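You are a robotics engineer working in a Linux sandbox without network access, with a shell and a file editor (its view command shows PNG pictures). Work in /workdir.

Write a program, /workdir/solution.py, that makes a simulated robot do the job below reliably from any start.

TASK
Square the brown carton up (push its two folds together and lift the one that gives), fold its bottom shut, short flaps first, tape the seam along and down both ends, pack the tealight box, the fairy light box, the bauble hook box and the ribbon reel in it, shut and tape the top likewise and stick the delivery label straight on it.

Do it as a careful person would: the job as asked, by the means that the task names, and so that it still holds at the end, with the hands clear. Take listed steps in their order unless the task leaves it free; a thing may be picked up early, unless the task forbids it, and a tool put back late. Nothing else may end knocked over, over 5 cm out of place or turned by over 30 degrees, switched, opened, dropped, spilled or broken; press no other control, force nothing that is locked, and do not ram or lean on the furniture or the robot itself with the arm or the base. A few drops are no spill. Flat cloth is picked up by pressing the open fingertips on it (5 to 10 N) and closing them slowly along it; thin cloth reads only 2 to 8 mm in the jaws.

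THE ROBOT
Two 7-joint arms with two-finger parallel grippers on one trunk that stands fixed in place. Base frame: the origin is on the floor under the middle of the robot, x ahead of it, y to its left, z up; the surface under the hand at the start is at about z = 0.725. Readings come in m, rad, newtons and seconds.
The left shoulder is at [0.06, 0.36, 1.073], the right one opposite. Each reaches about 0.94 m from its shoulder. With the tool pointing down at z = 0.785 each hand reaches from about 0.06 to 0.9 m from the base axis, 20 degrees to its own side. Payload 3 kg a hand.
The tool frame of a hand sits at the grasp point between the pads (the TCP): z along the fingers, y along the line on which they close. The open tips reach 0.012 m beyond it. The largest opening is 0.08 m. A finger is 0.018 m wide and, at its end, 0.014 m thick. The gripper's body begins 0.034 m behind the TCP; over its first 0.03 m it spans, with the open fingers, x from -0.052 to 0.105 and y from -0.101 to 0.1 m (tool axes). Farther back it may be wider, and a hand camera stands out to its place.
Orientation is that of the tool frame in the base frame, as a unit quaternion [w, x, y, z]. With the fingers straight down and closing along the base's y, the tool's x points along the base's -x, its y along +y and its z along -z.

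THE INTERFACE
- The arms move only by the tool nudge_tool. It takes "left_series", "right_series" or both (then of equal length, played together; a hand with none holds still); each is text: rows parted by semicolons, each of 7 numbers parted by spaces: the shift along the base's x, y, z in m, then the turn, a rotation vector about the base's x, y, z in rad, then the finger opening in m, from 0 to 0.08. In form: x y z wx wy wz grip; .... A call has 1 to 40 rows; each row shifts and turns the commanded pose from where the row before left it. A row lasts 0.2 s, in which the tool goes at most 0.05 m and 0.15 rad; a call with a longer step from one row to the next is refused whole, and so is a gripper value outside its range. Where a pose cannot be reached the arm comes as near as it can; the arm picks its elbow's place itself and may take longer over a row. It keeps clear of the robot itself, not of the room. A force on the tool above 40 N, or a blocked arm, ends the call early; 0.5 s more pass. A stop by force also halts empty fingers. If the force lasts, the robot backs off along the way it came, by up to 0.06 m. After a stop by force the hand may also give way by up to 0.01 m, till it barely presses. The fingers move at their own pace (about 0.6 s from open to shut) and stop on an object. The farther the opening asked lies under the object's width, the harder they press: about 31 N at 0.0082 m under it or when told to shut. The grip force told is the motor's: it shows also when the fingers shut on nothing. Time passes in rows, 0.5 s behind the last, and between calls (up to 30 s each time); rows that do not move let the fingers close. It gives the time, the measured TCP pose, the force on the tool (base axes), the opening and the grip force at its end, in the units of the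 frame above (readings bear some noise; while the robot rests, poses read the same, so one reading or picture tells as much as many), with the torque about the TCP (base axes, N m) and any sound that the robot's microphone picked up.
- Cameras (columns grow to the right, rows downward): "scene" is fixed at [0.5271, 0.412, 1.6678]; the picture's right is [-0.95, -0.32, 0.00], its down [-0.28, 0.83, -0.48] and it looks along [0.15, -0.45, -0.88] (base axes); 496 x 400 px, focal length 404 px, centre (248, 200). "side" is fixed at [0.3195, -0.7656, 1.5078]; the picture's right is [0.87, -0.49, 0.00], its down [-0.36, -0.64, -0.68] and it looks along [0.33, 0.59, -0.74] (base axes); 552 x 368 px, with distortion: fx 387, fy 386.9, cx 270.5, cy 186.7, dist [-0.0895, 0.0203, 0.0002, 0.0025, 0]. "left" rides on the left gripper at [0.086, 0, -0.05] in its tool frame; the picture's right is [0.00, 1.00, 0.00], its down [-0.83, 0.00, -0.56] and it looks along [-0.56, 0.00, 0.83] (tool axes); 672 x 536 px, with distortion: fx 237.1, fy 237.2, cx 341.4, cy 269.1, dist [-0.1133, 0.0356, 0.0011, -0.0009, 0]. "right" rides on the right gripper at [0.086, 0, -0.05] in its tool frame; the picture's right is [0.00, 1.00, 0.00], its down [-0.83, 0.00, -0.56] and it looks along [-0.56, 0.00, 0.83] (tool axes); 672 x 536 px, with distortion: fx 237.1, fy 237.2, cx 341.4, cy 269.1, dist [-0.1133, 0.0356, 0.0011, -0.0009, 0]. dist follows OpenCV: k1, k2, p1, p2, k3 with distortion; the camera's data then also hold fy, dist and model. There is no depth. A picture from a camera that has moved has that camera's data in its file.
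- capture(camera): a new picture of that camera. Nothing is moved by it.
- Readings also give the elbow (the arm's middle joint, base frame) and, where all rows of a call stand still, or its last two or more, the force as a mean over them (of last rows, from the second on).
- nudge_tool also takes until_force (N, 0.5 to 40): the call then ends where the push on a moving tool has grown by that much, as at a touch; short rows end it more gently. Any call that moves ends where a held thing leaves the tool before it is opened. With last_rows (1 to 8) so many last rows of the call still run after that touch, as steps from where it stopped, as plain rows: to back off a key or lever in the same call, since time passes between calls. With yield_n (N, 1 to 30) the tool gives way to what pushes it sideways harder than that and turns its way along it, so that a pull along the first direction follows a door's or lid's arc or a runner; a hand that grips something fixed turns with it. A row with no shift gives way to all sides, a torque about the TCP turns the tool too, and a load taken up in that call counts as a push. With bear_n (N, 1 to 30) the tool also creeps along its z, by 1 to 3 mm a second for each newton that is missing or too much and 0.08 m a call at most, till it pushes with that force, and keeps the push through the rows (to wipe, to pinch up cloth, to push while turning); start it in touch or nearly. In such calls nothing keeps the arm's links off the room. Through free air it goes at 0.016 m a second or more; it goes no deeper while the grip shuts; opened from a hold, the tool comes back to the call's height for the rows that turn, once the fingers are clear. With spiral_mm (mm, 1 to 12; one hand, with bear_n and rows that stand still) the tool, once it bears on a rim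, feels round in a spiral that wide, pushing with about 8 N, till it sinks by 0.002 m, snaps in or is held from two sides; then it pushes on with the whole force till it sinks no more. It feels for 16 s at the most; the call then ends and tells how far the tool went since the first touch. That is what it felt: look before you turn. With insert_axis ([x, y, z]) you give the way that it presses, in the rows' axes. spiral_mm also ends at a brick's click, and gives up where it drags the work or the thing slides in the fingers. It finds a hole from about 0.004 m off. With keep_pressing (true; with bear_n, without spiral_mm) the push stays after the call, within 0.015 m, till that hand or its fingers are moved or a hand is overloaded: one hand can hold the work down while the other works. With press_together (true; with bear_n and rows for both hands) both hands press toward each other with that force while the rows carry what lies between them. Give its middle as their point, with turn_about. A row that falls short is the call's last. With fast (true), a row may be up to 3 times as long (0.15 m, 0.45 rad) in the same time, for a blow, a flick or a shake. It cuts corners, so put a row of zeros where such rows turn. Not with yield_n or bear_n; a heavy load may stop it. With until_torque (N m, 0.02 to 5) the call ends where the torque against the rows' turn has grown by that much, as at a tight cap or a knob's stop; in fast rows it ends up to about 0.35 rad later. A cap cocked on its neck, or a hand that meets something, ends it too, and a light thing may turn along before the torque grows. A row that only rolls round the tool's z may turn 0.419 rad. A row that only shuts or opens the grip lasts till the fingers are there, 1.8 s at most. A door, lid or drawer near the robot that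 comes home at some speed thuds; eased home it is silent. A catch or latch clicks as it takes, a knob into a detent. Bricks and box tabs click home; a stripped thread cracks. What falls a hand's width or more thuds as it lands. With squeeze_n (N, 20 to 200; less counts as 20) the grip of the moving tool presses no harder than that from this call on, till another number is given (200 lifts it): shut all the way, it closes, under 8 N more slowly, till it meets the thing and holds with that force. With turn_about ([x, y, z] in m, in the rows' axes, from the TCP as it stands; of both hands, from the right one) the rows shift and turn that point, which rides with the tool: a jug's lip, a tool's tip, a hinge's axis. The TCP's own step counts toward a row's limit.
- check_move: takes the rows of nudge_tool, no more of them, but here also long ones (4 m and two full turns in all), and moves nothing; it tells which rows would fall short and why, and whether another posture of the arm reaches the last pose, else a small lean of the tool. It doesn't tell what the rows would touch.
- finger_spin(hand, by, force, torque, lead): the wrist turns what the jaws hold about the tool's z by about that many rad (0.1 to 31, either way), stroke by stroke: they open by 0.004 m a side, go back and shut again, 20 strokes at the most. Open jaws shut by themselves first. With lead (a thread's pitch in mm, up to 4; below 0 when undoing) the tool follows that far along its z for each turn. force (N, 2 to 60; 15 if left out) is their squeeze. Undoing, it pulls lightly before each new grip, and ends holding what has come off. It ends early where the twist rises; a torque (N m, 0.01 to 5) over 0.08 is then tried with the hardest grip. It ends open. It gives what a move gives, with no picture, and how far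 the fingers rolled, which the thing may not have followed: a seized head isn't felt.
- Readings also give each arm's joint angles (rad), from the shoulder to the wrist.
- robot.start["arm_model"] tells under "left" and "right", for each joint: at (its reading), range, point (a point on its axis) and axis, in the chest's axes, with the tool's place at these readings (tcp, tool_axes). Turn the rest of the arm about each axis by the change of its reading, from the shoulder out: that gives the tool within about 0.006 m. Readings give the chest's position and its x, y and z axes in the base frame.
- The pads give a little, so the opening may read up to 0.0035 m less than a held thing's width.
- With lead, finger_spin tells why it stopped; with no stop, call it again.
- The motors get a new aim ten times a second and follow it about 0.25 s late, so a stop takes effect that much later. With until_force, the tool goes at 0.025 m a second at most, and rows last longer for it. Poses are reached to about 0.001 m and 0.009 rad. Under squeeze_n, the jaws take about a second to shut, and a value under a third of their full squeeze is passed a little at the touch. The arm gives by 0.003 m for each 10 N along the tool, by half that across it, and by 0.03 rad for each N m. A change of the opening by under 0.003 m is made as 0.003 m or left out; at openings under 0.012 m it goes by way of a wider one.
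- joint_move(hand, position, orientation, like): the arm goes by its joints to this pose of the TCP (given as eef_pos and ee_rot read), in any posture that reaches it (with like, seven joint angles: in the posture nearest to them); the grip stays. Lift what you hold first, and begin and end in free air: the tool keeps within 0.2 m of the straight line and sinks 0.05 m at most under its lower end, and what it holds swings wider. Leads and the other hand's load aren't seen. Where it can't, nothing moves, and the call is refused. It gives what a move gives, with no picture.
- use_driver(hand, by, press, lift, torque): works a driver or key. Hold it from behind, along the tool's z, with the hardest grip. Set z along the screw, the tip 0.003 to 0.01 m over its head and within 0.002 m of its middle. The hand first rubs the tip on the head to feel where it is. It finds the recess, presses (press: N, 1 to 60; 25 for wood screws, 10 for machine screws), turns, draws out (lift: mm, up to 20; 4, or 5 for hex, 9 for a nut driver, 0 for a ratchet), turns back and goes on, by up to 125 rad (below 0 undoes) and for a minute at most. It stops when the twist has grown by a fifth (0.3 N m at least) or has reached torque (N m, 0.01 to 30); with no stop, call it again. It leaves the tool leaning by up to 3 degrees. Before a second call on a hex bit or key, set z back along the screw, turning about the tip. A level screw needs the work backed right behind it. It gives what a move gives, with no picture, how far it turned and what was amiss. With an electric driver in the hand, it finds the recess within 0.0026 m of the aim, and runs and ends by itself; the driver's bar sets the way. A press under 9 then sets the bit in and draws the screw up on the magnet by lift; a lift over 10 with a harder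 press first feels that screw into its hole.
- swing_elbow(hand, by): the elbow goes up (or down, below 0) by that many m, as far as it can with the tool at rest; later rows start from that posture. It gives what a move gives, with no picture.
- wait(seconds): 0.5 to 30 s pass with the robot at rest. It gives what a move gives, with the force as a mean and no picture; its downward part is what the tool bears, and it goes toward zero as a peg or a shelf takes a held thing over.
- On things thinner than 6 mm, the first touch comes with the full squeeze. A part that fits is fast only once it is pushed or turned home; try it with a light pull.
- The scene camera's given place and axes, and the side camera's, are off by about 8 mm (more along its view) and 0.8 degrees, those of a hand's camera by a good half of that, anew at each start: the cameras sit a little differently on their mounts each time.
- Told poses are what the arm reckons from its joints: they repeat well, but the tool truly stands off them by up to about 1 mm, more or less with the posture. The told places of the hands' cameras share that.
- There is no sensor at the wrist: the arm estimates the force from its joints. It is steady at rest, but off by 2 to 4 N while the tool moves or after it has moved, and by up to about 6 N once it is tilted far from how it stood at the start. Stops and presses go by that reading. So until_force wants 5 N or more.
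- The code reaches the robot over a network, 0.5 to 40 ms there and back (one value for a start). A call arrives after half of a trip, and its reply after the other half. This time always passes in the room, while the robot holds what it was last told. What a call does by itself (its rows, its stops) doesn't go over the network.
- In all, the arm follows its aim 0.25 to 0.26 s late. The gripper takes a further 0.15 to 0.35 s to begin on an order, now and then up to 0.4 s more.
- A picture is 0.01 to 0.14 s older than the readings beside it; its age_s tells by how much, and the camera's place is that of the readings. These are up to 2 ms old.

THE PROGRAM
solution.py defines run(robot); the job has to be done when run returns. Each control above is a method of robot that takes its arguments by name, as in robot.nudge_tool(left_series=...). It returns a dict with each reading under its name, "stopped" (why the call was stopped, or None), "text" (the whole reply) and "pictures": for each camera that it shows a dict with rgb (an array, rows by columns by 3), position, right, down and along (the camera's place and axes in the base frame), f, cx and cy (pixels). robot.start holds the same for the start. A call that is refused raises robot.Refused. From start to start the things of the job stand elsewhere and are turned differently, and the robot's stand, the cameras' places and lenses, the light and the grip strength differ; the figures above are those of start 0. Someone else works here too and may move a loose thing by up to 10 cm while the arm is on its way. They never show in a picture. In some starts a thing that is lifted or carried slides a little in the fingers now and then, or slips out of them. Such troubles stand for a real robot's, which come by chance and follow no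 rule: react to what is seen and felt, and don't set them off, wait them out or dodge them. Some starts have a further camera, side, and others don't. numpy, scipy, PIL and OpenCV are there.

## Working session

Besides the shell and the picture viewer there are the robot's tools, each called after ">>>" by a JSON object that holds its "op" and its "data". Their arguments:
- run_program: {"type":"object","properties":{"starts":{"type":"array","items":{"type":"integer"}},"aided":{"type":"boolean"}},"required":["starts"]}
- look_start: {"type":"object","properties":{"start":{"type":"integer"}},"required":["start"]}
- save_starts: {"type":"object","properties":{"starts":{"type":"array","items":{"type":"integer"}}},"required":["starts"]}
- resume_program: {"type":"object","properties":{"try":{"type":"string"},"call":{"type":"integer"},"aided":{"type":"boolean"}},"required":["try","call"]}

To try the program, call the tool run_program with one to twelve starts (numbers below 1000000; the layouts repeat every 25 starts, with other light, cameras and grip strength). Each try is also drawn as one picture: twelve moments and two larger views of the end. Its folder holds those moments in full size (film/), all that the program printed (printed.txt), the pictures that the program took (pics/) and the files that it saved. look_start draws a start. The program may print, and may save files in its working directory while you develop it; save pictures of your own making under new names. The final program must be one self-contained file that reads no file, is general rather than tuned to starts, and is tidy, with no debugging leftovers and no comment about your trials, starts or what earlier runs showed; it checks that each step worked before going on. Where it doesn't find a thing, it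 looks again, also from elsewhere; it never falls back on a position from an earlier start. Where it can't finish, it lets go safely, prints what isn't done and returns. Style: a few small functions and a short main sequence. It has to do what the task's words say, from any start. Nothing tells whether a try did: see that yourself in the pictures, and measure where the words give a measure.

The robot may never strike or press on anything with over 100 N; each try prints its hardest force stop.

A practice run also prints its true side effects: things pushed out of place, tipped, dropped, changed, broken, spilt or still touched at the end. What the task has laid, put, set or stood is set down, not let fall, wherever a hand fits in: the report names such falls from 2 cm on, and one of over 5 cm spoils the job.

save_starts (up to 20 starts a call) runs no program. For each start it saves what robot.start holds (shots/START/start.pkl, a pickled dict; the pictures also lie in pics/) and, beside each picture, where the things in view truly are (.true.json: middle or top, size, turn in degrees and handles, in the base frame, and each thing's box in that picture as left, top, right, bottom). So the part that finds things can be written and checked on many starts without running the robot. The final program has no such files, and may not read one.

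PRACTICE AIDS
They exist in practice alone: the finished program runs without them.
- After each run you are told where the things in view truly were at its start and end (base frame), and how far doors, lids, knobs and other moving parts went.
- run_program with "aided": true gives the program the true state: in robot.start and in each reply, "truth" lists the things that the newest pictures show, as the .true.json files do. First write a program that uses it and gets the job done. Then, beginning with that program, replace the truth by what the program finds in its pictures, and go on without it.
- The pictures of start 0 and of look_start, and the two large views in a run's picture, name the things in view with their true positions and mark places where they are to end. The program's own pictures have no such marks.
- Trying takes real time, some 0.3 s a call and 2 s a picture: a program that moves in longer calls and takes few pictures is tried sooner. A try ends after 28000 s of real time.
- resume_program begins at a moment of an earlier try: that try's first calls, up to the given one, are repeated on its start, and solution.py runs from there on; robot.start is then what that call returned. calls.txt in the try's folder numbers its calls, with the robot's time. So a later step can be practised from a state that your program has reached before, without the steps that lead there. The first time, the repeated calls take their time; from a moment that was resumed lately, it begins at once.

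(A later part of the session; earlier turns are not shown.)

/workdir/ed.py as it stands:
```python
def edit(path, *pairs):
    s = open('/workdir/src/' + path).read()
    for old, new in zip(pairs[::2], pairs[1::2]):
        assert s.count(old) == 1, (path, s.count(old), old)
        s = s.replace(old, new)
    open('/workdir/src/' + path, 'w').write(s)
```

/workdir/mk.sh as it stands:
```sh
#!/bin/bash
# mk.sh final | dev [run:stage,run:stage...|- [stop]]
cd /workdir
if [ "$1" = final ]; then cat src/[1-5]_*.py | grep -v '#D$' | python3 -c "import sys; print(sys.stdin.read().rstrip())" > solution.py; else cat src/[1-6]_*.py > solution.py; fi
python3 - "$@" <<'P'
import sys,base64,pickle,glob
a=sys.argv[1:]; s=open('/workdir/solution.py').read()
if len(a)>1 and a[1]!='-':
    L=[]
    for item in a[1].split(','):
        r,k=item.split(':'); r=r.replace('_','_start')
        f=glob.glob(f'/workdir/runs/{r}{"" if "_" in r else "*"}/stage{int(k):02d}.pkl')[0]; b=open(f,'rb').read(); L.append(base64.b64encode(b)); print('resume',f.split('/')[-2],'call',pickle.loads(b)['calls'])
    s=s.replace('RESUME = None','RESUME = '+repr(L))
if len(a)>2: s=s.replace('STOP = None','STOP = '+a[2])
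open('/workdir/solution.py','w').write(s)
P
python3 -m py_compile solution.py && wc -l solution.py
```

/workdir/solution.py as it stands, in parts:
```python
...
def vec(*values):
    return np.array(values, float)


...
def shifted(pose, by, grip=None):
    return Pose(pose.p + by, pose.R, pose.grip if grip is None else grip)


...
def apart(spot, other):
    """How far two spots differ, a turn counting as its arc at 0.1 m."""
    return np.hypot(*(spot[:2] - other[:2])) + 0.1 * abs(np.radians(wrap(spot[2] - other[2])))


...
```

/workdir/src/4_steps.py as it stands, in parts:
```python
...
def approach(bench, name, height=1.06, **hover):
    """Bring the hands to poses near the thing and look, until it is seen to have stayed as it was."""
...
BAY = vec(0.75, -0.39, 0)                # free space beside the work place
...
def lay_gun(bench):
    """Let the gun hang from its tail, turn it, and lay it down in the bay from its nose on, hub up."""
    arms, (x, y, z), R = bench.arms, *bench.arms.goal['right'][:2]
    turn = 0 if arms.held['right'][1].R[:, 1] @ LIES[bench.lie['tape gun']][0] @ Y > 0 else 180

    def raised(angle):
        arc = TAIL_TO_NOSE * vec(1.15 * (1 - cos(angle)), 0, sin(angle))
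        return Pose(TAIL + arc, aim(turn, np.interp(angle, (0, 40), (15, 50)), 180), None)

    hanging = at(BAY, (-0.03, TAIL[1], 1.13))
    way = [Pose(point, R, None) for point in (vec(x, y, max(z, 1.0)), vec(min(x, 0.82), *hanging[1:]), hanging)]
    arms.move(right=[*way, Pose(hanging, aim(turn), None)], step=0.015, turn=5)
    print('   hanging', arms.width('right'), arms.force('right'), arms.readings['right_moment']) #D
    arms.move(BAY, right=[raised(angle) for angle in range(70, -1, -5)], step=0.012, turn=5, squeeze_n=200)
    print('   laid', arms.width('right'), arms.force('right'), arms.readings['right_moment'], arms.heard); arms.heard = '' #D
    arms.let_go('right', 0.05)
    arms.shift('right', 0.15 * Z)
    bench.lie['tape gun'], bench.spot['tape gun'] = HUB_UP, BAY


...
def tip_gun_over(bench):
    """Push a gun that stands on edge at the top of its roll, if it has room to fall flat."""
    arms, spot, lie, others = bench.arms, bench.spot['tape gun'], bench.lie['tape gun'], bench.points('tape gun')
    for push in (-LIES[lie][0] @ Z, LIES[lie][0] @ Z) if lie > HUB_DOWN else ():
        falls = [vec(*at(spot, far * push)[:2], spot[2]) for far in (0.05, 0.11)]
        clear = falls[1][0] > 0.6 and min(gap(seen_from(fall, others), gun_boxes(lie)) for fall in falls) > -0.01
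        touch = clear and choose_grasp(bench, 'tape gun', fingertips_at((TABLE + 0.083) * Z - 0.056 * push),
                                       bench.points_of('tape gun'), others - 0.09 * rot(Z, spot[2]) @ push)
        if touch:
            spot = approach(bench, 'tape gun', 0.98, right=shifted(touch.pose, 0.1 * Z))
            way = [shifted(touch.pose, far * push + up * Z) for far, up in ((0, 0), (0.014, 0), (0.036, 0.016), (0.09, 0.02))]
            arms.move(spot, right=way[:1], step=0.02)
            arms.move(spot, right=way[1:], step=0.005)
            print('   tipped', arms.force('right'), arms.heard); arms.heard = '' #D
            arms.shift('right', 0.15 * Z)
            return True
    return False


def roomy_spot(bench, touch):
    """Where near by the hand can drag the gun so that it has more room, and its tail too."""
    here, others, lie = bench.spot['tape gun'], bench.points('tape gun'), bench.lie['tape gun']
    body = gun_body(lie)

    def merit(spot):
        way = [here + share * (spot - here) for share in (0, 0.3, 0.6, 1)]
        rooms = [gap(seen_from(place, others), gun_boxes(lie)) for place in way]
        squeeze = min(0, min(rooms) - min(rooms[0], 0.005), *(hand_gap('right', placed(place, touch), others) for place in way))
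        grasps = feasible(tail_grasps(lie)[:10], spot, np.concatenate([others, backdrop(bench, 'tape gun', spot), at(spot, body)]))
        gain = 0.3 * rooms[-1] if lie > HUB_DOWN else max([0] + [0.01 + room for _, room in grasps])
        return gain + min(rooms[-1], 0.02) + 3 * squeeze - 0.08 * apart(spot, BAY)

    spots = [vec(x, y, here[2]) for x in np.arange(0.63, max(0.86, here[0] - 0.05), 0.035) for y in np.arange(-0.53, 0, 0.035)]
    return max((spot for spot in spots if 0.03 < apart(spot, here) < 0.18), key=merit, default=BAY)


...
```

```bash
cd /workdir && cat src/5_main.py src/6_dev.py dev/x_slip.py dgun.py dry.py
```

```text
# ---------------------------------------------------------------- the job

TRIES = 6
JOB = [('find the things', survey),
       ('square the carton up', square_up),
       ('stand it bottom up', stand, BOTTOM_UP),
       ('fold the bottom shut', shut_flaps),
       ('tape the bottom', tape),
       ('put the tape gun down', tidy_up),
       ('stand the carton upright', stand, UPRIGHT),
       ('open the top', open_flaps),
       *[(f'pack the {name}', pack, name) for name in GOODS],
       ('fold the top shut', shut_flaps),
       ('tape the top', tape),
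       ('stick the label on', stick_label),
       ('put the tape gun back', tidy_up)]


def back_off(arms, hand):
    """Take the hand off whatever it touches and raise it."""
    pose = arms.goal[hand]
    if hand not in arms.held:
        arms.let_go(hand, max(pose.grip, 0.01))
        arms.shift(hand, -0.04 * pose.R[:, 2], step=0.02)
    arms.shift(hand, max(0, 1.06 - arms.goal[hand].p[2]) * Z, step=0.03)


def withdraw(bench):
    """Back the hands off, put down a good or the gun that they still hold, and park them."""
    arms = bench.arms
    arms.wait(1)
    arms.settle(*SIDE)
    arms.still_holds()
    for hand in SIDE:
        if arms.goal[hand].p[2] < 1.06:
            with suppress(Trouble):
                back_off(arms, hand)
    for hand, (name, grasp) in list(arms.held.items()):
        park(bench, *SIDE.keys() - {hand})
        if name in GOODS:
            set_down(bench, hand, bench.spot[name])
        elif name == 'tape gun':
            (put_gun_back if grasp is GUN_GRASP else lay_gun)(bench)
    park(bench, *SIDE)


def attempt(bench, step, *arguments):
    """Do a step, starting it afresh from a new survey after any trouble. Returns whether it got done."""
    for count in range(TRIES):
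        try:
            if count:
                withdraw(bench)
                survey(bench)
            for hand in SIDE:
                if bench.arms.tangled(hand):
                    park(bench, hand)
            step(bench, *arguments)
            return True
        except (Trouble, ValueError, bench.robot.Refused) as trouble:
            print(f'Trouble: {trouble}')
            print('  ', [f'{t.name}:{t.lineno}' for t in __import__('traceback').extract_tb(trouble.__traceback__)], bench.arms.readings['time']) #D
    return False


def run(robot):
    bench = Bench(robot)
    for index, (title, step, *arguments) in enumerate(JOB):
        if not attempt(bench, step, *arguments):
            with suppress(Trouble, robot.Refused):
                withdraw(bench)
            print('Not done:', '; '.join(title for title, *_ in JOB[index:]))
            return
        print('Done:', title)




import base64, pickle, traceback, builtins
RESUME = None
STOP = None
class Counting:
    def __init__(s, robot): s.robot, s.n, s.start, s.Refused, s.bench, s.k = robot, 0, robot.start, robot.Refused, None, 0
    def __getattr__(s, k):
        def f(**a):
            s.n += 1; r = getattr(s.robot, k)(**a)
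            if k == 'capture':
                b = s.bench; s.k += 1; tag = '_'.join([f.name for f in traceback.extract_stack() if f.filename == __file__ and f.name not in ('f', 'view', 'look', 'run', 'attempt', '<listcomp>')][-2:])
                pickle.dump({'pics': {a['camera']: dict(r['pictures'][a['camera']])}, 'truth': {t['name']: t for t in r.get('truth') or []}, 'tag': tag, 'call': s.n, 'state': state(b),
                             'readings': {k: v for k, v in b.arms.readings.items() if k.startswith(('left_', 'right_'))}}, open(f'look{s.k:03d}_{tag}.pkl', 'wb'))
            return r
        return f

def off(arms):
    m, g = arms.pose('right'), arms.goal['right']
    return (1000 * (m.p - g.p)).round(1), (1000 * (m.p + m.R @ NOSE - g.p - g.R @ NOSE)).round(1)

def state(b):
    d = {n: v for n, v in b.__dict__.items() if n not in ('robot', 'arms')}
    d['lie'] = dict(b.lie); d['lost'] = set(b.arms.lost); d['held'] = {h: (n, tuple(g)) for h, (n, g) in b.arms.held.items()}; return d

def print(*a):
    line = ' '.join(map(str, a))
    with open('log.txt', 'a') as f: f.write(line + '\n')
    if line.startswith(('Trouble', 'Not done')): builtins.print(line[:110])

def run(robot):
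    np.set_printoptions(suppress=True, linewidth=200)
    robot = Counting(robot); first = 0
    if RESUME and 'left_eef_pos' not in robot.start: robot.start = robot.wait(seconds=0.5)
    bench = robot.bench = Bench(robot)
    if RESUME:
        sts = [pickle.loads(base64.b64decode(r)) for r in RESUME]
        st = min(sts, key=lambda st: sum(np.linalg.norm(st['goal'][h][0] - robot.start[h + '_eef_pos']) for h in SIDE) + abs(st['time'] - robot.start['time']))
        bench.arms.held = {h: (n, Pose(*g)) for h, (n, g) in st.pop('held').items()}; first = st.pop('index'); robot.n += st.pop('calls'); st.pop('time')
        bench.arms.lost = st.pop('lost', set())
        if not isinstance(st['lie'], dict): st['lie'] = {**bench.lie, 'tape gun': st['lie']}
        bench.arms.goal = {h: Pose(*g) for h, g in st.pop('goal').items()}; bench.__dict__.update(st); bench.arms.settle(*SIDE)
        if bench.home is None: bench.home = bench.spot.get('tape gun')
    for k, (title, f, *a) in list(enumerate(JOB))[first:STOP]:
        pickle.dump(dict(state(bench), index=k, calls=robot.n, time=bench.arms.readings['time'], goal={h: tuple(g) for h, g in bench.arms.goal.items()}), open(f'stage{k:02d}.pkl', 'wb'))
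        print(f'== {k} {title} call {robot.n} t={bench.arms.readings["time"]}')
        if not attempt(bench, f, *a):
            with suppress(Trouble, robot.Refused): withdraw(bench)
            print('Not done', title); return
    print(f'== end call {robot.n} t={bench.arms.readings["time"]}')

P_GUN, P_GOOD, MAX_GUN, MAX_GOOD, SEED = 0.6, 0.5, 2, 4, 0
import random
_hold, _get = Arms.hold, Counting.__getattr__
INJ = {'due': None, 'gun': 0, 'good': 0, 'rnd': None}
def hold(arms, hand, name, grasp, squeeze):
    _hold(arms, hand, name, grasp, squeeze)
    rnd = INJ['rnd'] = INJ['rnd'] or random.Random(round(arms.robot.start['left_eef_pos'][0] * 1e4) + SEED); INJ['due'] = None
    callers = [f.name for f in traceback.extract_stack()]
    if grasp is GUN_GRASP and 'tidy_up' not in callers and INJ['gun'] < MAX_GUN and rnd.random() < P_GUN: INJ['due'] = [hand, rnd.randrange(8, 31), 'gun']
    if name in GOODS and 'put_in' in callers and INJ['good'] < MAX_GOOD and rnd.random() < P_GOOD: INJ['due'] = [hand, rnd.randrange(3, 24), 'good']
def get(s, k):
    f = _get(s, k)
    if k != 'nudge_tool': return f
    def nudge(**a):
        due = INJ['due']
        if not due or due[0] not in s.bench.arms.held or due[0] + '_series' not in a: return f(**a)
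        key = due[0] + '_series'; rows = a[key].split(';')
        if len(rows) < due[1]:
            due[1] -= len(rows); return f(**a)
        n = due[1]; INJ['due'] = None; INJ[due[2]] += 1; w = min(0.08, s.bench.arms.width(due[0]) + 0.012)
        cut = {h: v.split(';')[:n + 1] for h, v in a.items() if h.endswith('_series')}
        cut[key] = cut[key][:n - 1] + [' '.join(r.split()[:6] + [str(w)]) for r in cut[key][n - 1:]]
        r = f(**{h: ';'.join(v) for h, v in cut.items()}); r = _get(s, 'wait')(seconds=0.5)
        print('INJECT', s.bench.arms.held[due[0]][0], np.round(r[due[0] + '_eef_pos'], 3), r['time'])
        r = dict(f(**{key: '0 0 0 0 0 0 0'})); r['stopped'] = 'the held thing left the tool'; return r
    return nudge
Arms.hold, Counting.__getattr__ = hold, get
"""dry test of the gun recovery: dgun.py layout stance lie,x,y,yaw ..."""
import sys,time,numpy as np
import dry; from dry import m
np.set_printoptions(suppress=True,precision=3,linewidth=200)
n=int(sys.argv[1]); stance=int(sys.argv[2]); V=m.vec; G='tape gun'
cases=[V(*map(float,a.split(','))) for a in sys.argv[3:]]
LAST=[0]; rs=m.roomy_spot
def rs2(*a): LAST[0]=rs(*a); return LAST[0]
m.roomy_spot=rs2
def exp(b):
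    if stance==2: m.square_up(b)
    else: [b.spot.pop(k,0) for k in m.GOODS]
    b.stance=stance; b.form=V(0,89,89,50,50)
    m.survey=lambda b:None
    dg,tg,sc=m.drag_gun,m.tip_gun_over,m.slide_carton
    def drag(b):
        r=dg(b); print('  drag',r,b.spot[G],r and LAST[0])
        if r: b.spot[G]=LAST[0]
        return r
    def tipo(b):
        r=tg(b); s=b.spot[G]
        if r:
            d=b.arms.goal['right'].p-V(*s[:2],0); d[2]=0; d/=np.linalg.norm(d); up=d@m.rot(m.Z,s[2])@m.LIES[b.lie[G]][0]@m.Z<0
            b.spot[G]=s+0.085*d; b.lie[G]=0 if up else 1; print('  tip',b.lie[G],b.spot[G])
        return r
    lg=m.lay_gun
    def lay(b): print('  lay',b.lie[G],m.swing_and_twist('right',b.arms.goal['right'].R).round()); lg(b)
    def slide(b,g): print('  slide',g); sc(b,g)
    m.drag_gun,m.tip_gun_over,m.lay_gun,m.slide_carton=drag,tipo,lay,slide
    dry.W[0]=0.022
    for c in cases:
        b.spot['carton']=m.WORK.copy(); b.lie[G],b.spot[G]=int(c[0]),c[1:]; t=time.time(); print('CASE',c)
        try: m.tidy_up(b)
        except m.Trouble as e: print('  TROUBLE',e)
        print('  s',round(time.time()-t))
m.JOB[1:]=[('x',exp)]
dry.go(n,True)
"""dry.py start... : plays solution.py kinematically with the true start layout"""
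import sys, json, glob, pickle, os, numpy as np, importlib.util, traceback
from kin import *
sp=importlib.util.spec_from_file_location('sol','/workdir/solution.py'); m=importlib.util.module_from_spec(sp); sp.loader.exec_module(m)
m.off=lambda a:0
def segd(a,b,c,d):
    t=np.linspace(0,1,7)[:,None]; P=a+t*(b-a); Q=c+t*(d-c)
    return np.linalg.norm(P[:,None]-Q[None],axis=2).min()
HP=None
def hand_pts():
    global HP
    if HP is None: HP=m.cloud([m.block(*zip(lo,hi)) for lo,hi in m.HAND],0.02)
    return HP
def where():
    return '/'.join(f'{f.name}:{f.lineno}' for f in traceback.extract_stack() if f.filename.endswith('solution.py') and f.name not in('move','shift','stage','run','grip','travel','attempt'))
GUNPTS=m.cloud(m.gun_shape(0),0.008); LEAF=[.88,-.36]
class Fake:
    class Refused(Exception): pass
    def __init__(s,n):
        S=pickle.load(open(f'/workdir/shots/{n}/start.pkl','rb'))
        s.q={h:np.array(S[h+'_joint angles']) for h in ARM}; s.cmd={h:ARM[h].fk(s.q[h]) for h in ARM}; s.g={h:0.08 for h in ARM}; s.n=0; s.t=0; s.start=s.read(); s.bench=None; s.width=None
    def read(s,text=''):
        o={'stopped':None,'text':text,'truth':[], 'time':round(s.t)}
        for h in ARM:
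            p,R=s.cmd[h]; x,y,z,w=Rot.from_matrix(R).as_quat()
            o.update({h+'_eef_pos':list(p),h+'_ee_rot':[w,x,y,z],h+'_ft_force':[0,8*m.SIDE[h],0],h+'_moment':[0,0,0],h+'_width':s.g[h],h+'_finger_force':0,h+'_joint angles':list(s.q[h])})
        return o
    def rows(s,k): return {h:[np.array(r.split(),float) for r in k[h+'_series'].split(';')] for h in ARM if h+'_series' in k}
    def nudge_tool(s,**k):
        s.n+=1; rows=s.rows(k); worst={}; near=(9,); low=(9,); hit=(9,); gh=(9,)
        n=len(next(iter(rows.values()))); s.t+=n*.2+.5
        assert n<=40
        b=s.bench; others={nm:m.at(sp,m.cloud(b.shape(nm),0.02)) for nm,sp in b.spot.items() if nm!='carton' and nm not in [x for x,_ in b.arms.held.values()]} if b else {}
        for i in range(n):
            for h in rows:
                v=rows[h][i]; assert np.linalg.norm(v[:3])<=.05 and np.linalg.norm(v[3:6])<=.15,(v,where())
                p,R=s.cmd[h]; p=p+v[:3]*(0.6 if 'drag_gun' in where() and 'until_force' in k else 0.4 if 'until_force' in k else 1); R=Rot.from_rotvec(v[3:6]).as_matrix()@R; s.cmd[h]=(p,R); s.g[h]=v[6]
                s.q[h],e=ARM[h].ik(p,R,s.q[h])
                if e>worst.get(h,(0.001,))[0]: worst[h]=(e,p.round(3),s.q[h].round(2))
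            if b and b.arms.held.get('right',('',))[0]=='tape gun' and 'right' in rows and 'lay_gun' not in where():
                g=b.arms.held['right'][1]; p,R=s.cmd['right']; G=(GUNPTS-g.p)@g.R@R.T+p; H=hand_pts()@R.T+p; top=m.rim(b)+.002
                C=[((-.1135,-.0785,0),(.1135,.0785,top))]; F=[((-.04,-.05,0),(.07,.05,.8))]
                far=np.linalg.norm((p+R@m.NOSE-m.at(b.spot['carton'],0*X))[:2])>0.16 or abs(m.seen_from(b.spot['carton'],p+R@m.NOSE)[1])>.005
                A=np.r_[G,H]; lf=A[A[:,1]>LEAF[1]]
                c=[(G[:,2].min()-.725 if p[2]>.79 else 9,'table'),(H[:,2].min()-.725,'handtable'),(m.gap(m.seen_from(b.spot['carton'],G),C) if far else 9,'carton'),(m.gap(m.seen_from(b.spot['carton'],H),C),'handcarton'),
                   (m.gap(m.seen_from(b.spot['label'],A),F),'feeder'),(((LEAF[0]-lf[:,0])*.92+(lf[:,2]-.725)*.38).min() if len(lf) else 9,'leaflet'),(m.gap((G-s.cmd['left'][0])@s.cmd['left'][1],m.HAND),'left')]
                gh=min(gh,min((round(float(d),3),nm,i,n) for d,nm in c))
            if i%3==0 or i==n-1:
                J={h:ARM[h].fk(s.q[h],True)[2] for h in ARM}
                W={h:hand_pts()@s.cmd[h][1].T+s.cmd[h][0] for h in ARM}
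                d=m.gap((W['left']-s.cmd['right'][0])@s.cmd['right'][1],m.HAND)
                L={h:[J[h][3],J[h][5],J[h][6],s.cmd[h][0]-0.13*s.cmd[h][1][:,2]] for h in ARM}
                d2=min(segd(a,b_,c,e_) for a,b_ in zip(L['left'],L['left'][1:]) for c,e_ in zip(L['right'],L['right'][1:]))-0.13
                near=min(near,tuple(round(float(v),3) for v in (min(d,d2),d,d2)))
                for h in rows:
                    low=min(low,(round(W[h][:,2].min()-.725,3),h))
                    for nm,P in others.items(): hit=min(hit,(round(m.gap((P-s.cmd[h][0])@s.cmd[h][1],m.HAND),3),h,nm))
        if gh[0]<0.012 and gh[:3]!=(0.002,'left',2): print('!! gun',gh,where())
        for h,w in worst.items(): print(f'!! {where()} {h} short {w[0]:.3f} at',*w[1:])
        if near[0]<0.03: print('!! arms near',near,where())
        if low[0]<0.012: print('!! low',low,where())
        if hit[0]<0.008 and not(hit[2]=='tape gun' and ('take_gun' in where() or 'put_gun' in where() or 'lay_gun' in where())): print('!! hit',hit,where())
        o=s.read()
        if 'until_force' in k and 'drag_gun' in where(): o['stopped']='as much as was asked'
        return o
    def check_move(s,**k):
        for h,rows in s.rows(k).items():
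            p,R=s.cmd[h]; way=[]
            for v in rows: p=p+v[:3]; R=Rot.from_rotvec(v[3:6]).as_matrix()@R; way.append((p,R))
            q,w=follow(h,way,s.q[h].copy(),False)
            if w>0.001: return {'text':'short'}
        return {'text':'every row is in reach'}
    def joint_move(s,hand,position,orientation,like):
        s.cmd[hand]=(np.array(position),Rot.from_quat(orientation[1:]+orientation[:1]).as_matrix()); s.q[hand],e=ARM[hand].ik(*s.cmd[hand],np.array(like,float)); return s.read()
    def wait(s,seconds): s.t+=seconds; return s.read()
def layout(n):
    T={}
    for f in glob.glob(f'/workdir/shots/{n}/pics/*.true.json'):
        for t in json.load(open(f))['things']: T[t['name']]=t
    return T
GUNS={2:{'centre':[.86,-.48],'yaw':0},8:{'centre':[.83,-.5],'yaw':0},14:{'centre':[.85,-.45],'yaw':0},19:{'centre':[.87,-.49],'yaw':5},23:{'centre':[.81,-.45],'yaw':8},1:{'centre':[.758,-.41],'yaw':9},7:{'centre':[.769,-.429],'yaw':-4},18:{'centre':[.725,-.483],'yaw':5}}
os.makedirs('/tmp/fk',exist_ok=True); os.chdir('/tmp/fk')
W=[0]
class FV:
    def shows_tape(s,p,a): return np.ones(len(p),bool)
def go(n,quiet):
    f=Fake(n); T=layout(n); V=m.vec
    def survey(b):
        f.bench=b
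        c=T['brown carton']; yaw=c['yaw']+90
        b.spot['carton']=V(*(np.array(c['centre'])+m.rot(Z,yaw)@V(0,-.075,0))[:2],yaw)
        for nm in m.GOODS: b.spot[nm]=V(*T[nm]['centre'][:2],T[nm]['yaw'])
        g=T.get('red tape gun',{'centre':[.74,max(-.48,c['centre'][1]-.39)],'yaw':5}); g=GUNS.get(n%25,g); b.spot['tape gun']=V(*g['centre'][:2],g['yaw']); b.spot['tape gun'][:2]=m.at(b.spot['tape gun'],V(.0344,.0084,0))[:2]
        GJ=json.load(open('/workdir/guns.json')); b.spot['tape gun']=V(*GJ.get(str(n%25),b.spot['tape gun']))
        b.home=b.spot['tape gun']; LEAF[:]=(.88,-.33) if n%25 in(2,8) else (.93,-.4) if n%25 in (21,) else (.94,-.36)
        l=T['delivery label']; b.spot['label']=V(*l['centre'][:2],l['yaw']+90)
    def look(b,name,*h,**k): return b.spot[name]
    m.survey=survey; m.JOB[0]=('survey',survey); m.Bench.look=look; m.Bench.stays=lambda *a:True; m.Bench.view=lambda *a:FV()
    m.Bench.sight=lambda b,name,views,spot,form,area=None,raised=0: m.Sighting(2 if area else 0,spot,form)
    m.TRIES=1
    m.Arms.width=lambda a,h: 0.022 if a.held.get(h,('',))[0]=='tape gun' else W[0]
    pk=m.pick0=getattr(m,'pick0',m.pick)
    def pick(b,name,g):
        W[0]=g.width; pk(b,name,g)
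    m.pick=pick
    m.print=(lambda *a,**k: print(*a) if str(a[0]).startswith(('   bring','Trouble','Not','   slope','   roll'*(not quiet) or 'zz')) else None)
    if os.environ.get('TAPE'):
        def prep(b,st): b.stance=st; b.spot['carton']=m.WORK+V(*map(float,os.environ['TAPE'].split())); b.form=V(0,89,89,50,50); [b.spot.pop(k,0) for k in m.GOODS]; m.inspect_carton(b)
        m.JOB=[m.JOB[0],('p',prep,2),('t',m.tape),('p',prep,4),('t',m.tape)]
    try: m.run(f)
    except m.Trouble as e: print('TROUBLE',e)
    print('start',n,'done',f.n,'calls',round(f.t),'s')
if __name__=='__main__':
    for n in sys.argv[1:]: go(int(n),len(sys.argv)>2)
```

```bash
cd /workdir && cat > /tmp/e1.py <<'P'
from ed import edit
edit('4_steps.py',
'''    """Where near by the hand can drag the gun so that it has more room, and its tail too."""''',
'''    """Where near by the hand can drag the gun so that it has more room, and its tail too; if anywhere."""''',
'''    return max((spot for spot in spots if 0.03 < apart(spot, here) < 0.18), key=merit, default=BAY)
''','''    best = max((spot for spot in spots if 0.03 < apart(spot, here) < 0.18), key=merit, default=here)
    return best if merit(best) > merit(here) + 0.002 else None
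''',
'''        if touch:
            spot = approach(bench, 'tape gun', 0.98, right=shifted(touch.pose, 0.11 * Z))
            draw = (roomy_spot(bench, touch.pose) - spot) * (1, 1, 0)
''','''        goal = touch and roomy_spot(bench, touch.pose)
        if goal is not None:
            spot = approach(bench, 'tape gun', 0.98, right=shifted(touch.pose, 0.11 * Z))
            draw = (goal - spot) * (1, 1, 0)
''',
'vec(min(x, 0.82), *hanging[1:])','vec(min(x, 0.78), *hanging[1:])')
P
python3 /tmp/e1.py && cat src/[1-5]_*.py > solution.py && sed -i 's/print(.  drag.,r,b.spot\[G\],r and LAST\[0\])/print("  drag",r,b.spot[G],LAST[0])/' dgun.py && (timeout 500 python3 dgun.py 3 2 1,0.819,-0.272,-75 0,0.893,-0.089,-169 2>&1 | cut -c1-200 | tail -30); nproc
```

```text
   bring fairy light box ('left', array([  0.,  -0.,   0., -94.])) [  0.64   0.22 -94.  ]
   bring bauble hook box ('left', array([ -4., -22.,   0., -10.])) [   0.64    0.34 -100.  ]
!! hit (np.float64(-0.005), 'right', 'tape gun') square_up:982/open_up:963/follow_folds:932
!! hit (np.float64(-0.003), 'right', 'tape gun') square_up:982/open_up:966
CASE [  1.      0.819  -0.272 -75.   ]
  drag True [  0.819  -0.272 -75.   ] [  0.84   -0.355 -75.   ]
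  drag False [  0.84   -0.355 -75.   ] None
  slide [ 0.668  0.039 -7.   ]
!! gun (0.008, 'feeder', 0, 2) tidy_up:1615/<genexpr>:1615/lift_gun:1522/pick:1377
  lay 1 [  4. -14.   0. -75.]
  slide [ 0.646 -0.14  -7.   ]
  s 47
CASE [   0.       0.893   -0.089 -169.   ]
  drag False [   0.893   -0.089 -169.   ] None
  slide [ 0.668  0.039 -7.   ]
  drag False [   0.893   -0.089 -169.   ] None
  TROUBLE the tape gun cannot be reached
  s 4
start 3 done 93 calls 268 s
2
```

```bash
cd /workdir && cat dryall.sh; (for n in 16 17 18 19 20 21 22 23 24 0 1 2; do echo $n; done | xargs -P 4 -I{} sh -c 'timeout 500 python3 dry.py {} 2>&1 | grep -v "^   roll" | cut -c1-170 | head -12 > /tmp/dry_{}.txt'); for n in 16 17 18 19 20 21 22 23 24 0 1 2; do cat /tmp/dry_$n.txt; done
```

```text
#!/bin/bash
cd /workdir; (python3 dry.py $(seq 0 12) 2>&1 | grep -v "^==" > /tmp/a.txt & python3 dry.py $(seq 13 24) 2>&1 | grep -v "^==" > /tmp/b.txt; wait); cat /tmp/a.txt /tmp/b.txt | sed 's/np.float64//g' | cut -c1-170
   bring tealight box ('left', array([  0.,  -0.,   0., -28.])) [  0.7    0.34 -28.  ]
!! arms near (0.026, 0.026, 0.027) shut_flaps:1168/fold_long_flaps:1149
!! arms near (0.029, 0.029, 0.03) shut_flaps:1168/fold_long_flaps:1150
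!! arms near (0.022, 0.022, 0.026) shut_flaps:1168/fold_long_flaps:1154
!! arms near (0.022, 0.022, 0.027) shut_flaps:1168/fold_long_flaps:1156
!! arms near (0.022, 0.022, 0.074) tape:1294/run_tape:1251
!! arms near (0.029, 0.029, 0.097) tape:1294/run_tape:1252
!! gun (0.007, 'left', 4, 24) tape:1294/run_tape:1256/roll:1244
!! hit (np.float64(0.006), 'right', 'tape gun') stand:1046/roll_over:1031
!! hit (np.float64(0.006), 'right', 'tape gun') stand:1046/roll_over:1032
!! hit (np.float64(0.003), 'right', 'tape gun') stand:1046/roll_over:1038
!! arms near (0.021, 0.113, 0.021) open_flaps:1120/spread_short_flaps:1113/sweep:1088/approach:845
   bring fairy light box ('left', array([ -4., -22.,   0., -11.])) [  0.7    0.34 -11.  ]
   bring bauble hook box ('left', array([   8.,  -44.,    0., -170.])) [ 0.68  0.16 45.  ]
!! arms near (0.026, 0.026, 0.027) shut_flaps:1168/fold_long_flaps:1149
!! arms near (0.029, 0.029, 0.03) shut_flaps:1168/fold_long_flaps:1150
!! arms near (0.022, 0.022, 0.026) shut_flaps:1168/fold_long_flaps:1154
!! arms near (0.022, 0.022, 0.027) shut_flaps:1168/fold_long_flaps:1156
!! arms near (0.022, 0.022, 0.074) tape:1294/run_tape:1251
!! arms near (0.029, 0.029, 0.097) tape:1294/run_tape:1252
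!! gun (0.007, 'left', 3, 24) tape:1294/run_tape:1256/roll:1244
!! arms near (0.028, 0.113, 0.028) open_flaps:1120/spread_short_flaps:1113/sweep:1088/approach:845
!! arms near (0.026, 0.026, 0.027) shut_flaps:1168/fold_long_flaps:1149
!! arms near (0.029, 0.029, 0.03) shut_flaps:1168/fold_long_flaps:1150
   bring ribbon reel ('left', array([-19., -11.,   0., -59.])) [ 0.7   0.32 21.  ]
!! arms near (0.026, 0.026, 0.027) shut_flaps:1168/fold_long_flaps:1149
!! arms near (0.029, 0.029, 0.03) shut_flaps:1168/fold_long_flaps:1150
!! arms near (0.022, 0.022, 0.026) shut_flaps:1168/fold_long_flaps:1154
!! arms near (0.022, 0.022, 0.027) shut_flaps:1168/fold_long_flaps:1156
!! arms near (0.022, 0.022, 0.074) tape:1294/run_tape:1251
!! arms near (0.029, 0.029, 0.097) tape:1294/run_tape:1252
!! gun (0.007, 'left', 3, 24) tape:1294/run_tape:1256/roll:1244
!! arms near (0.025, 0.113, 0.025) open_flaps:1120/spread_short_flaps:1113/sweep:1088/approach:845
!! arms near (0.028, 0.058, 0.028) shut_flaps:1166/fold_short_flaps:1129/sweep:1090
!! arms near (0.028, 0.059, 0.028) shut_flaps:1166/fold_short_flaps:1129/sweep:1093
!! arms near (0.026, 0.026, 0.027) shut_flaps:1168/fold_long_flaps:1149
   bring fairy light box ('left', array([ -29.,  -23.,    0., -211.])) [  0.72   0.34 130.  ]
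!! hit (np.float64(0.004), 'left', 'fairy light box') square_up:981/fetch_goods:1429/move_aside:1416/pick:1375
!! hit (np.float64(0.004), 'left', 'fairy light box') square_up:981/fetch_goods:1429/move_aside:1416/pick:1376/hold:186
!! arms near (0.026, 0.026, 0.027) shut_flaps:1168/fold_long_flaps:1149
!! arms near (0.029, 0.029, 0.03) shut_flaps:1168/fold_long_flaps:1150
!! arms near (0.022, 0.022, 0.026) shut_flaps:1168/fold_long_flaps:1154
!! arms near (0.022, 0.022, 0.027) shut_flaps:1168/fold_long_flaps:1156
!! arms near (0.022, 0.022, 0.074) tape:1294/run_tape:1251
!! arms near (0.029, 0.029, 0.097) tape:1294/run_tape:1252
!! gun (0.007, 'left', 3, 24) tape:1294/run_tape:1256/roll:1244
!! arms near (0.026, 0.026, 0.027) shut_flaps:1168/fold_long_flaps:1149
!! arms near (0.029, 0.029, 0.03) shut_flaps:1168/fold_long_flaps:1150
   bring bauble hook box ('left', array([ 0., -0.,  0., 55.])) [ 0.62  0.26 55.  ]
!! arms near (0.026, 0.026, 0.027) shut_flaps:1168/fold_long_flaps:1149
!! arms near (0.029, 0.029, 0.03) shut_flaps:1168/fold_long_flaps:1150
!! arms near (0.022, 0.022, 0.026) shut_flaps:1168/fold_long_flaps:1154
!! arms near (0.022, 0.022, 0.027) shut_flaps:1168/fold_long_flaps:1156
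!! arms near (0.022, 0.022, 0.074) tape:1294/run_tape:1251
!! arms near (0.029, 0.029, 0.097) tape:1294/run_tape:1252
!! gun (0.007, 'left', 3, 24) tape:1294/run_tape:1256/roll:1244
!! arms near (0.025, 0.113, 0.025) open_flaps:1120/spread_short_flaps:1113/sweep:1088/approach:845
!! arms near (0.028, 0.058, 0.028) shut_flaps:1166/fold_short_flaps:1129/sweep:1090
!! arms near (0.029, 0.059, 0.029) shut_flaps:1166/fold_short_flaps:1129/sweep:1093
!! arms near (0.026, 0.026, 0.027) shut_flaps:1168/fold_long_flaps:1149
   bring bauble hook box ('left', array([  -7.,  -24.,    0., -197.])) [   0.72    0.28 -107.  ]
   bring fairy light box ('left', array([  0.,  -0.,   0., -53.])) [  0.62   0.28 -53.  ]
!! arms near (0.029, 0.059, 0.029) shut_flaps:1166/fold_short_flaps:1129/sweep:1090
!! arms near (0.029, 0.059, 0.029) shut_flaps:1166/fold_short_flaps:1129/sweep:1093
!! arms near (0.026, 0.026, 0.027) shut_flaps:1168/fold_long_flaps:1149
!! arms near (0.029, 0.029, 0.03) shut_flaps:1168/fold_long_flaps:1150
!! arms near (0.022, 0.022, 0.026) shut_flaps:1168/fold_long_flaps:1154
!! arms near (0.022, 0.022, 0.027) shut_flaps:1168/fold_long_flaps:1156
!! arms near (0.022, 0.022, 0.074) tape:1294/run_tape:1251
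!! arms near (0.029, 0.029, 0.097) tape:1294/run_tape:1252
!! gun (0.007, 'left', 4, 24) tape:1294/run_tape:1256/roll:1244
!! hit (np.float64(0.006), 'right', 'tape gun') stand:1046/roll_over:1038
   bring fairy light box ('left', array([  -1.,   12.,    0., -177.])) [0.72 0.26 3.  ]
   bring bauble hook box ('left', array([ -19.,  -32.,    0., -190.])) [  0.68   0.34 151.  ]
   bring ribbon reel ('left', array([   0.,   -0.,    0., -159.])) [   0.6     0.26 -159.  ]
!! arms near (0.026, 0.026, 0.027) shut_flaps:1168/fold_long_flaps:1149
!! arms near (0.029, 0.029, 0.03) shut_flaps:1168/fold_long_flaps:1150
!! arms near (0.022, 0.022, 0.026) shut_flaps:1168/fold_long_flaps:1154
!! arms near (0.022, 0.022, 0.027) shut_flaps:1168/fold_long_flaps:1156
!! arms near (0.022, 0.022, 0.074) tape:1294/run_tape:1251
!! arms near (0.029, 0.029, 0.097) tape:1294/run_tape:1252
!! gun (0.007, 'left', 4, 24) tape:1294/run_tape:1256/roll:1244
!! arms near (0.026, 0.113, 0.026) open_flaps:1120/spread_short_flaps:1113/sweep:1088/approach:845
!! arms near (0.029, 0.058, 0.029) shut_flaps:1166/fold_short_flaps:1129/sweep:1090
   bring fairy light box ('left', array([-13., -25.,   0., -28.])) [  0.68   0.3  -43.  ]
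   bring bauble hook box ('left', array([  -2.,  -15.,    0., -189.])) [  0.6    0.24 -99.  ]
!! arms near (0.026, 0.026, 0.027) shut_flaps:1168/fold_long_flaps:1149
!! arms near (0.029, 0.029, 0.03) shut_flaps:1168/fold_long_flaps:1150
!! arms near (0.022, 0.022, 0.026) shut_flaps:1168/fold_long_flaps:1154
!! arms near (0.022, 0.022, 0.027) shut_flaps:1168/fold_long_flaps:1156
!! arms near (0.022, 0.022, 0.074) tape:1294/run_tape:1251
!! arms near (0.029, 0.029, 0.097) tape:1294/run_tape:1252
!! gun (0.007, 'left', 3, 24) tape:1294/run_tape:1256/roll:1244
!! arms near (0.027, 0.113, 0.027) open_flaps:1120/spread_short_flaps:1113/sweep:1088/approach:845
!! arms near (0.029, 0.059, 0.029) shut_flaps:1166/fold_short_flaps:1129/sweep:1090
!! arms near (0.026, 0.026, 0.027) shut_flaps:1168/fold_long_flaps:1149
   bring fairy light box ('left', array([-21., -19.,   0., -48.])) [  0.6    0.26 -83.  ]
!! arms near (0.026, 0.026, 0.027) shut_flaps:1168/fold_long_flaps:1149
!! arms near (0.029, 0.029, 0.03) shut_flaps:1168/fold_long_flaps:1150
!! arms near (0.022, 0.022, 0.026) shut_flaps:1168/fold_long_flaps:1154
!! arms near (0.022, 0.022, 0.027) shut_flaps:1168/fold_long_flaps:1156
!! gun (0.001, 'feeder', 0, 2) tape:1293/take_gun:1200
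!! hit (np.float64(0.002), 'right', 'label') tape:1293/take_gun:1200
!! arms near (0.022, 0.022, 0.074) tape:1294/run_tape:1251
!! arms near (0.029, 0.029, 0.097) tape:1294/run_tape:1252
!! gun (0.007, 'left', 4, 24) tape:1294/run_tape:1256/roll:1244
!! gun (-0.009, 'feeder', 5, 6) tape:1294/run_tape:1263/put_gun_back:1212
!! hit (np.float64(-0.001), 'right', 'label') tape:1294/run_tape:1263/put_gun_back:1212
   bring bauble hook box ('left', array([  -4.,  -37.,    0., -165.])) [  0.76   0.28 -79.  ]
!! hit (np.float64(-0.004), 'right', 'label') stand:1046/roll_over:1038
!! arms near (0.026, 0.026, 0.027) shut_flaps:1168/fold_long_flaps:1149
!! arms near (0.029, 0.029, 0.03) shut_flaps:1168/fold_long_flaps:1150
!! arms near (0.022, 0.022, 0.026) shut_flaps:1168/fold_long_flaps:1154
!! arms near (0.022, 0.022, 0.027) shut_flaps:1168/fold_long_flaps:1156
!! arms near (0.022, 0.022, 0.074) tape:1294/run_tape:1251
!! arms near (0.029, 0.029, 0.097) tape:1294/run_tape:1252
!! gun (0.007, 'left', 3, 24) tape:1294/run_tape:1256/roll:1244
!! hit (np.float64(0.004), 'right', 'tape gun') stand:1046/roll_over:1038
!! arms near (0.026, 0.026, 0.027) shut_flaps:1168/fold_long_flaps:1149
!! arms near (0.029, 0.029, 0.03) shut_flaps:1168/fold_long_flaps:1150
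   bring tealight box ('left', array([ -15.,   -8.,    0., -107.])) [  0.6   0.2 -91. ]
!! arms near (0.026, 0.026, 0.027) shut_flaps:1168/fold_long_flaps:1149
!! arms near (0.029, 0.029, 0.03) shut_flaps:1168/fold_long_flaps:1150
!! arms near (0.022, 0.022, 0.026) shut_flaps:1168/fold_long_flaps:1154
!! arms near (0.022, 0.022, 0.027) shut_flaps:1168/fold_long_flaps:1156
!! arms near (0.022, 0.022, 0.074) tape:1294/run_tape:1251
!! arms near (0.029, 0.029, 0.097) tape:1294/run_tape:1252
!! gun (0.007, 'left', 4, 24) tape:1294/run_tape:1256/roll:1244
!! arms near (0.025, 0.113, 0.025) open_flaps:1120/spread_short_flaps:1113/sweep:1088/approach:845
!! arms near (0.028, 0.058, 0.028) shut_flaps:1166/fold_short_flaps:1129/sweep:1090
!! arms near (0.028, 0.059, 0.028) shut_flaps:1166/fold_short_flaps:1129/sweep:1093
!! arms near (0.026, 0.026, 0.027) shut_flaps:1168/fold_long_flaps:1149
   bring bauble hook box ('left', array([  -8.,  -24.,    0., -199.])) [   0.72    0.26 -109.  ]
!! arms near (0.026, 0.026, 0.027) shut_flaps:1168/fold_long_flaps:1149
!! arms near (0.029, 0.029, 0.03) shut_flaps:1168/fold_long_flaps:1150
!! arms near (0.022, 0.022, 0.026) shut_flaps:1168/fold_long_flaps:1154
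!! arms near (0.022, 0.022, 0.027) shut_flaps:1168/fold_long_flaps:1156
!! arms near (0.022, 0.022, 0.074) tape:1294/run_tape:1251
!! arms near (0.029, 0.029, 0.097) tape:1294/run_tape:1252
!! gun (0.007, 'left', 3, 24) tape:1294/run_tape:1256/roll:1244
!! gun (0.01, 'feeder', 4, 6) tape:1294/run_tape:1263/put_gun_back:1212
!! hit (np.float64(0.005), 'left', 'fairy light box') stand:1046/roll_over:1038
!! arms near (0.026, 0.026, 0.027) shut_flaps:1168/fold_long_flaps:1149
!! arms near (0.029, 0.029, 0.03) shut_flaps:1168/fold_long_flaps:1150
```

```bash
cd /workdir && ./mk.sh dev && cat dev/x_slip.py >> solution.py && python3 -m py_compile solution.py
```

```text
1837 solution.py
```

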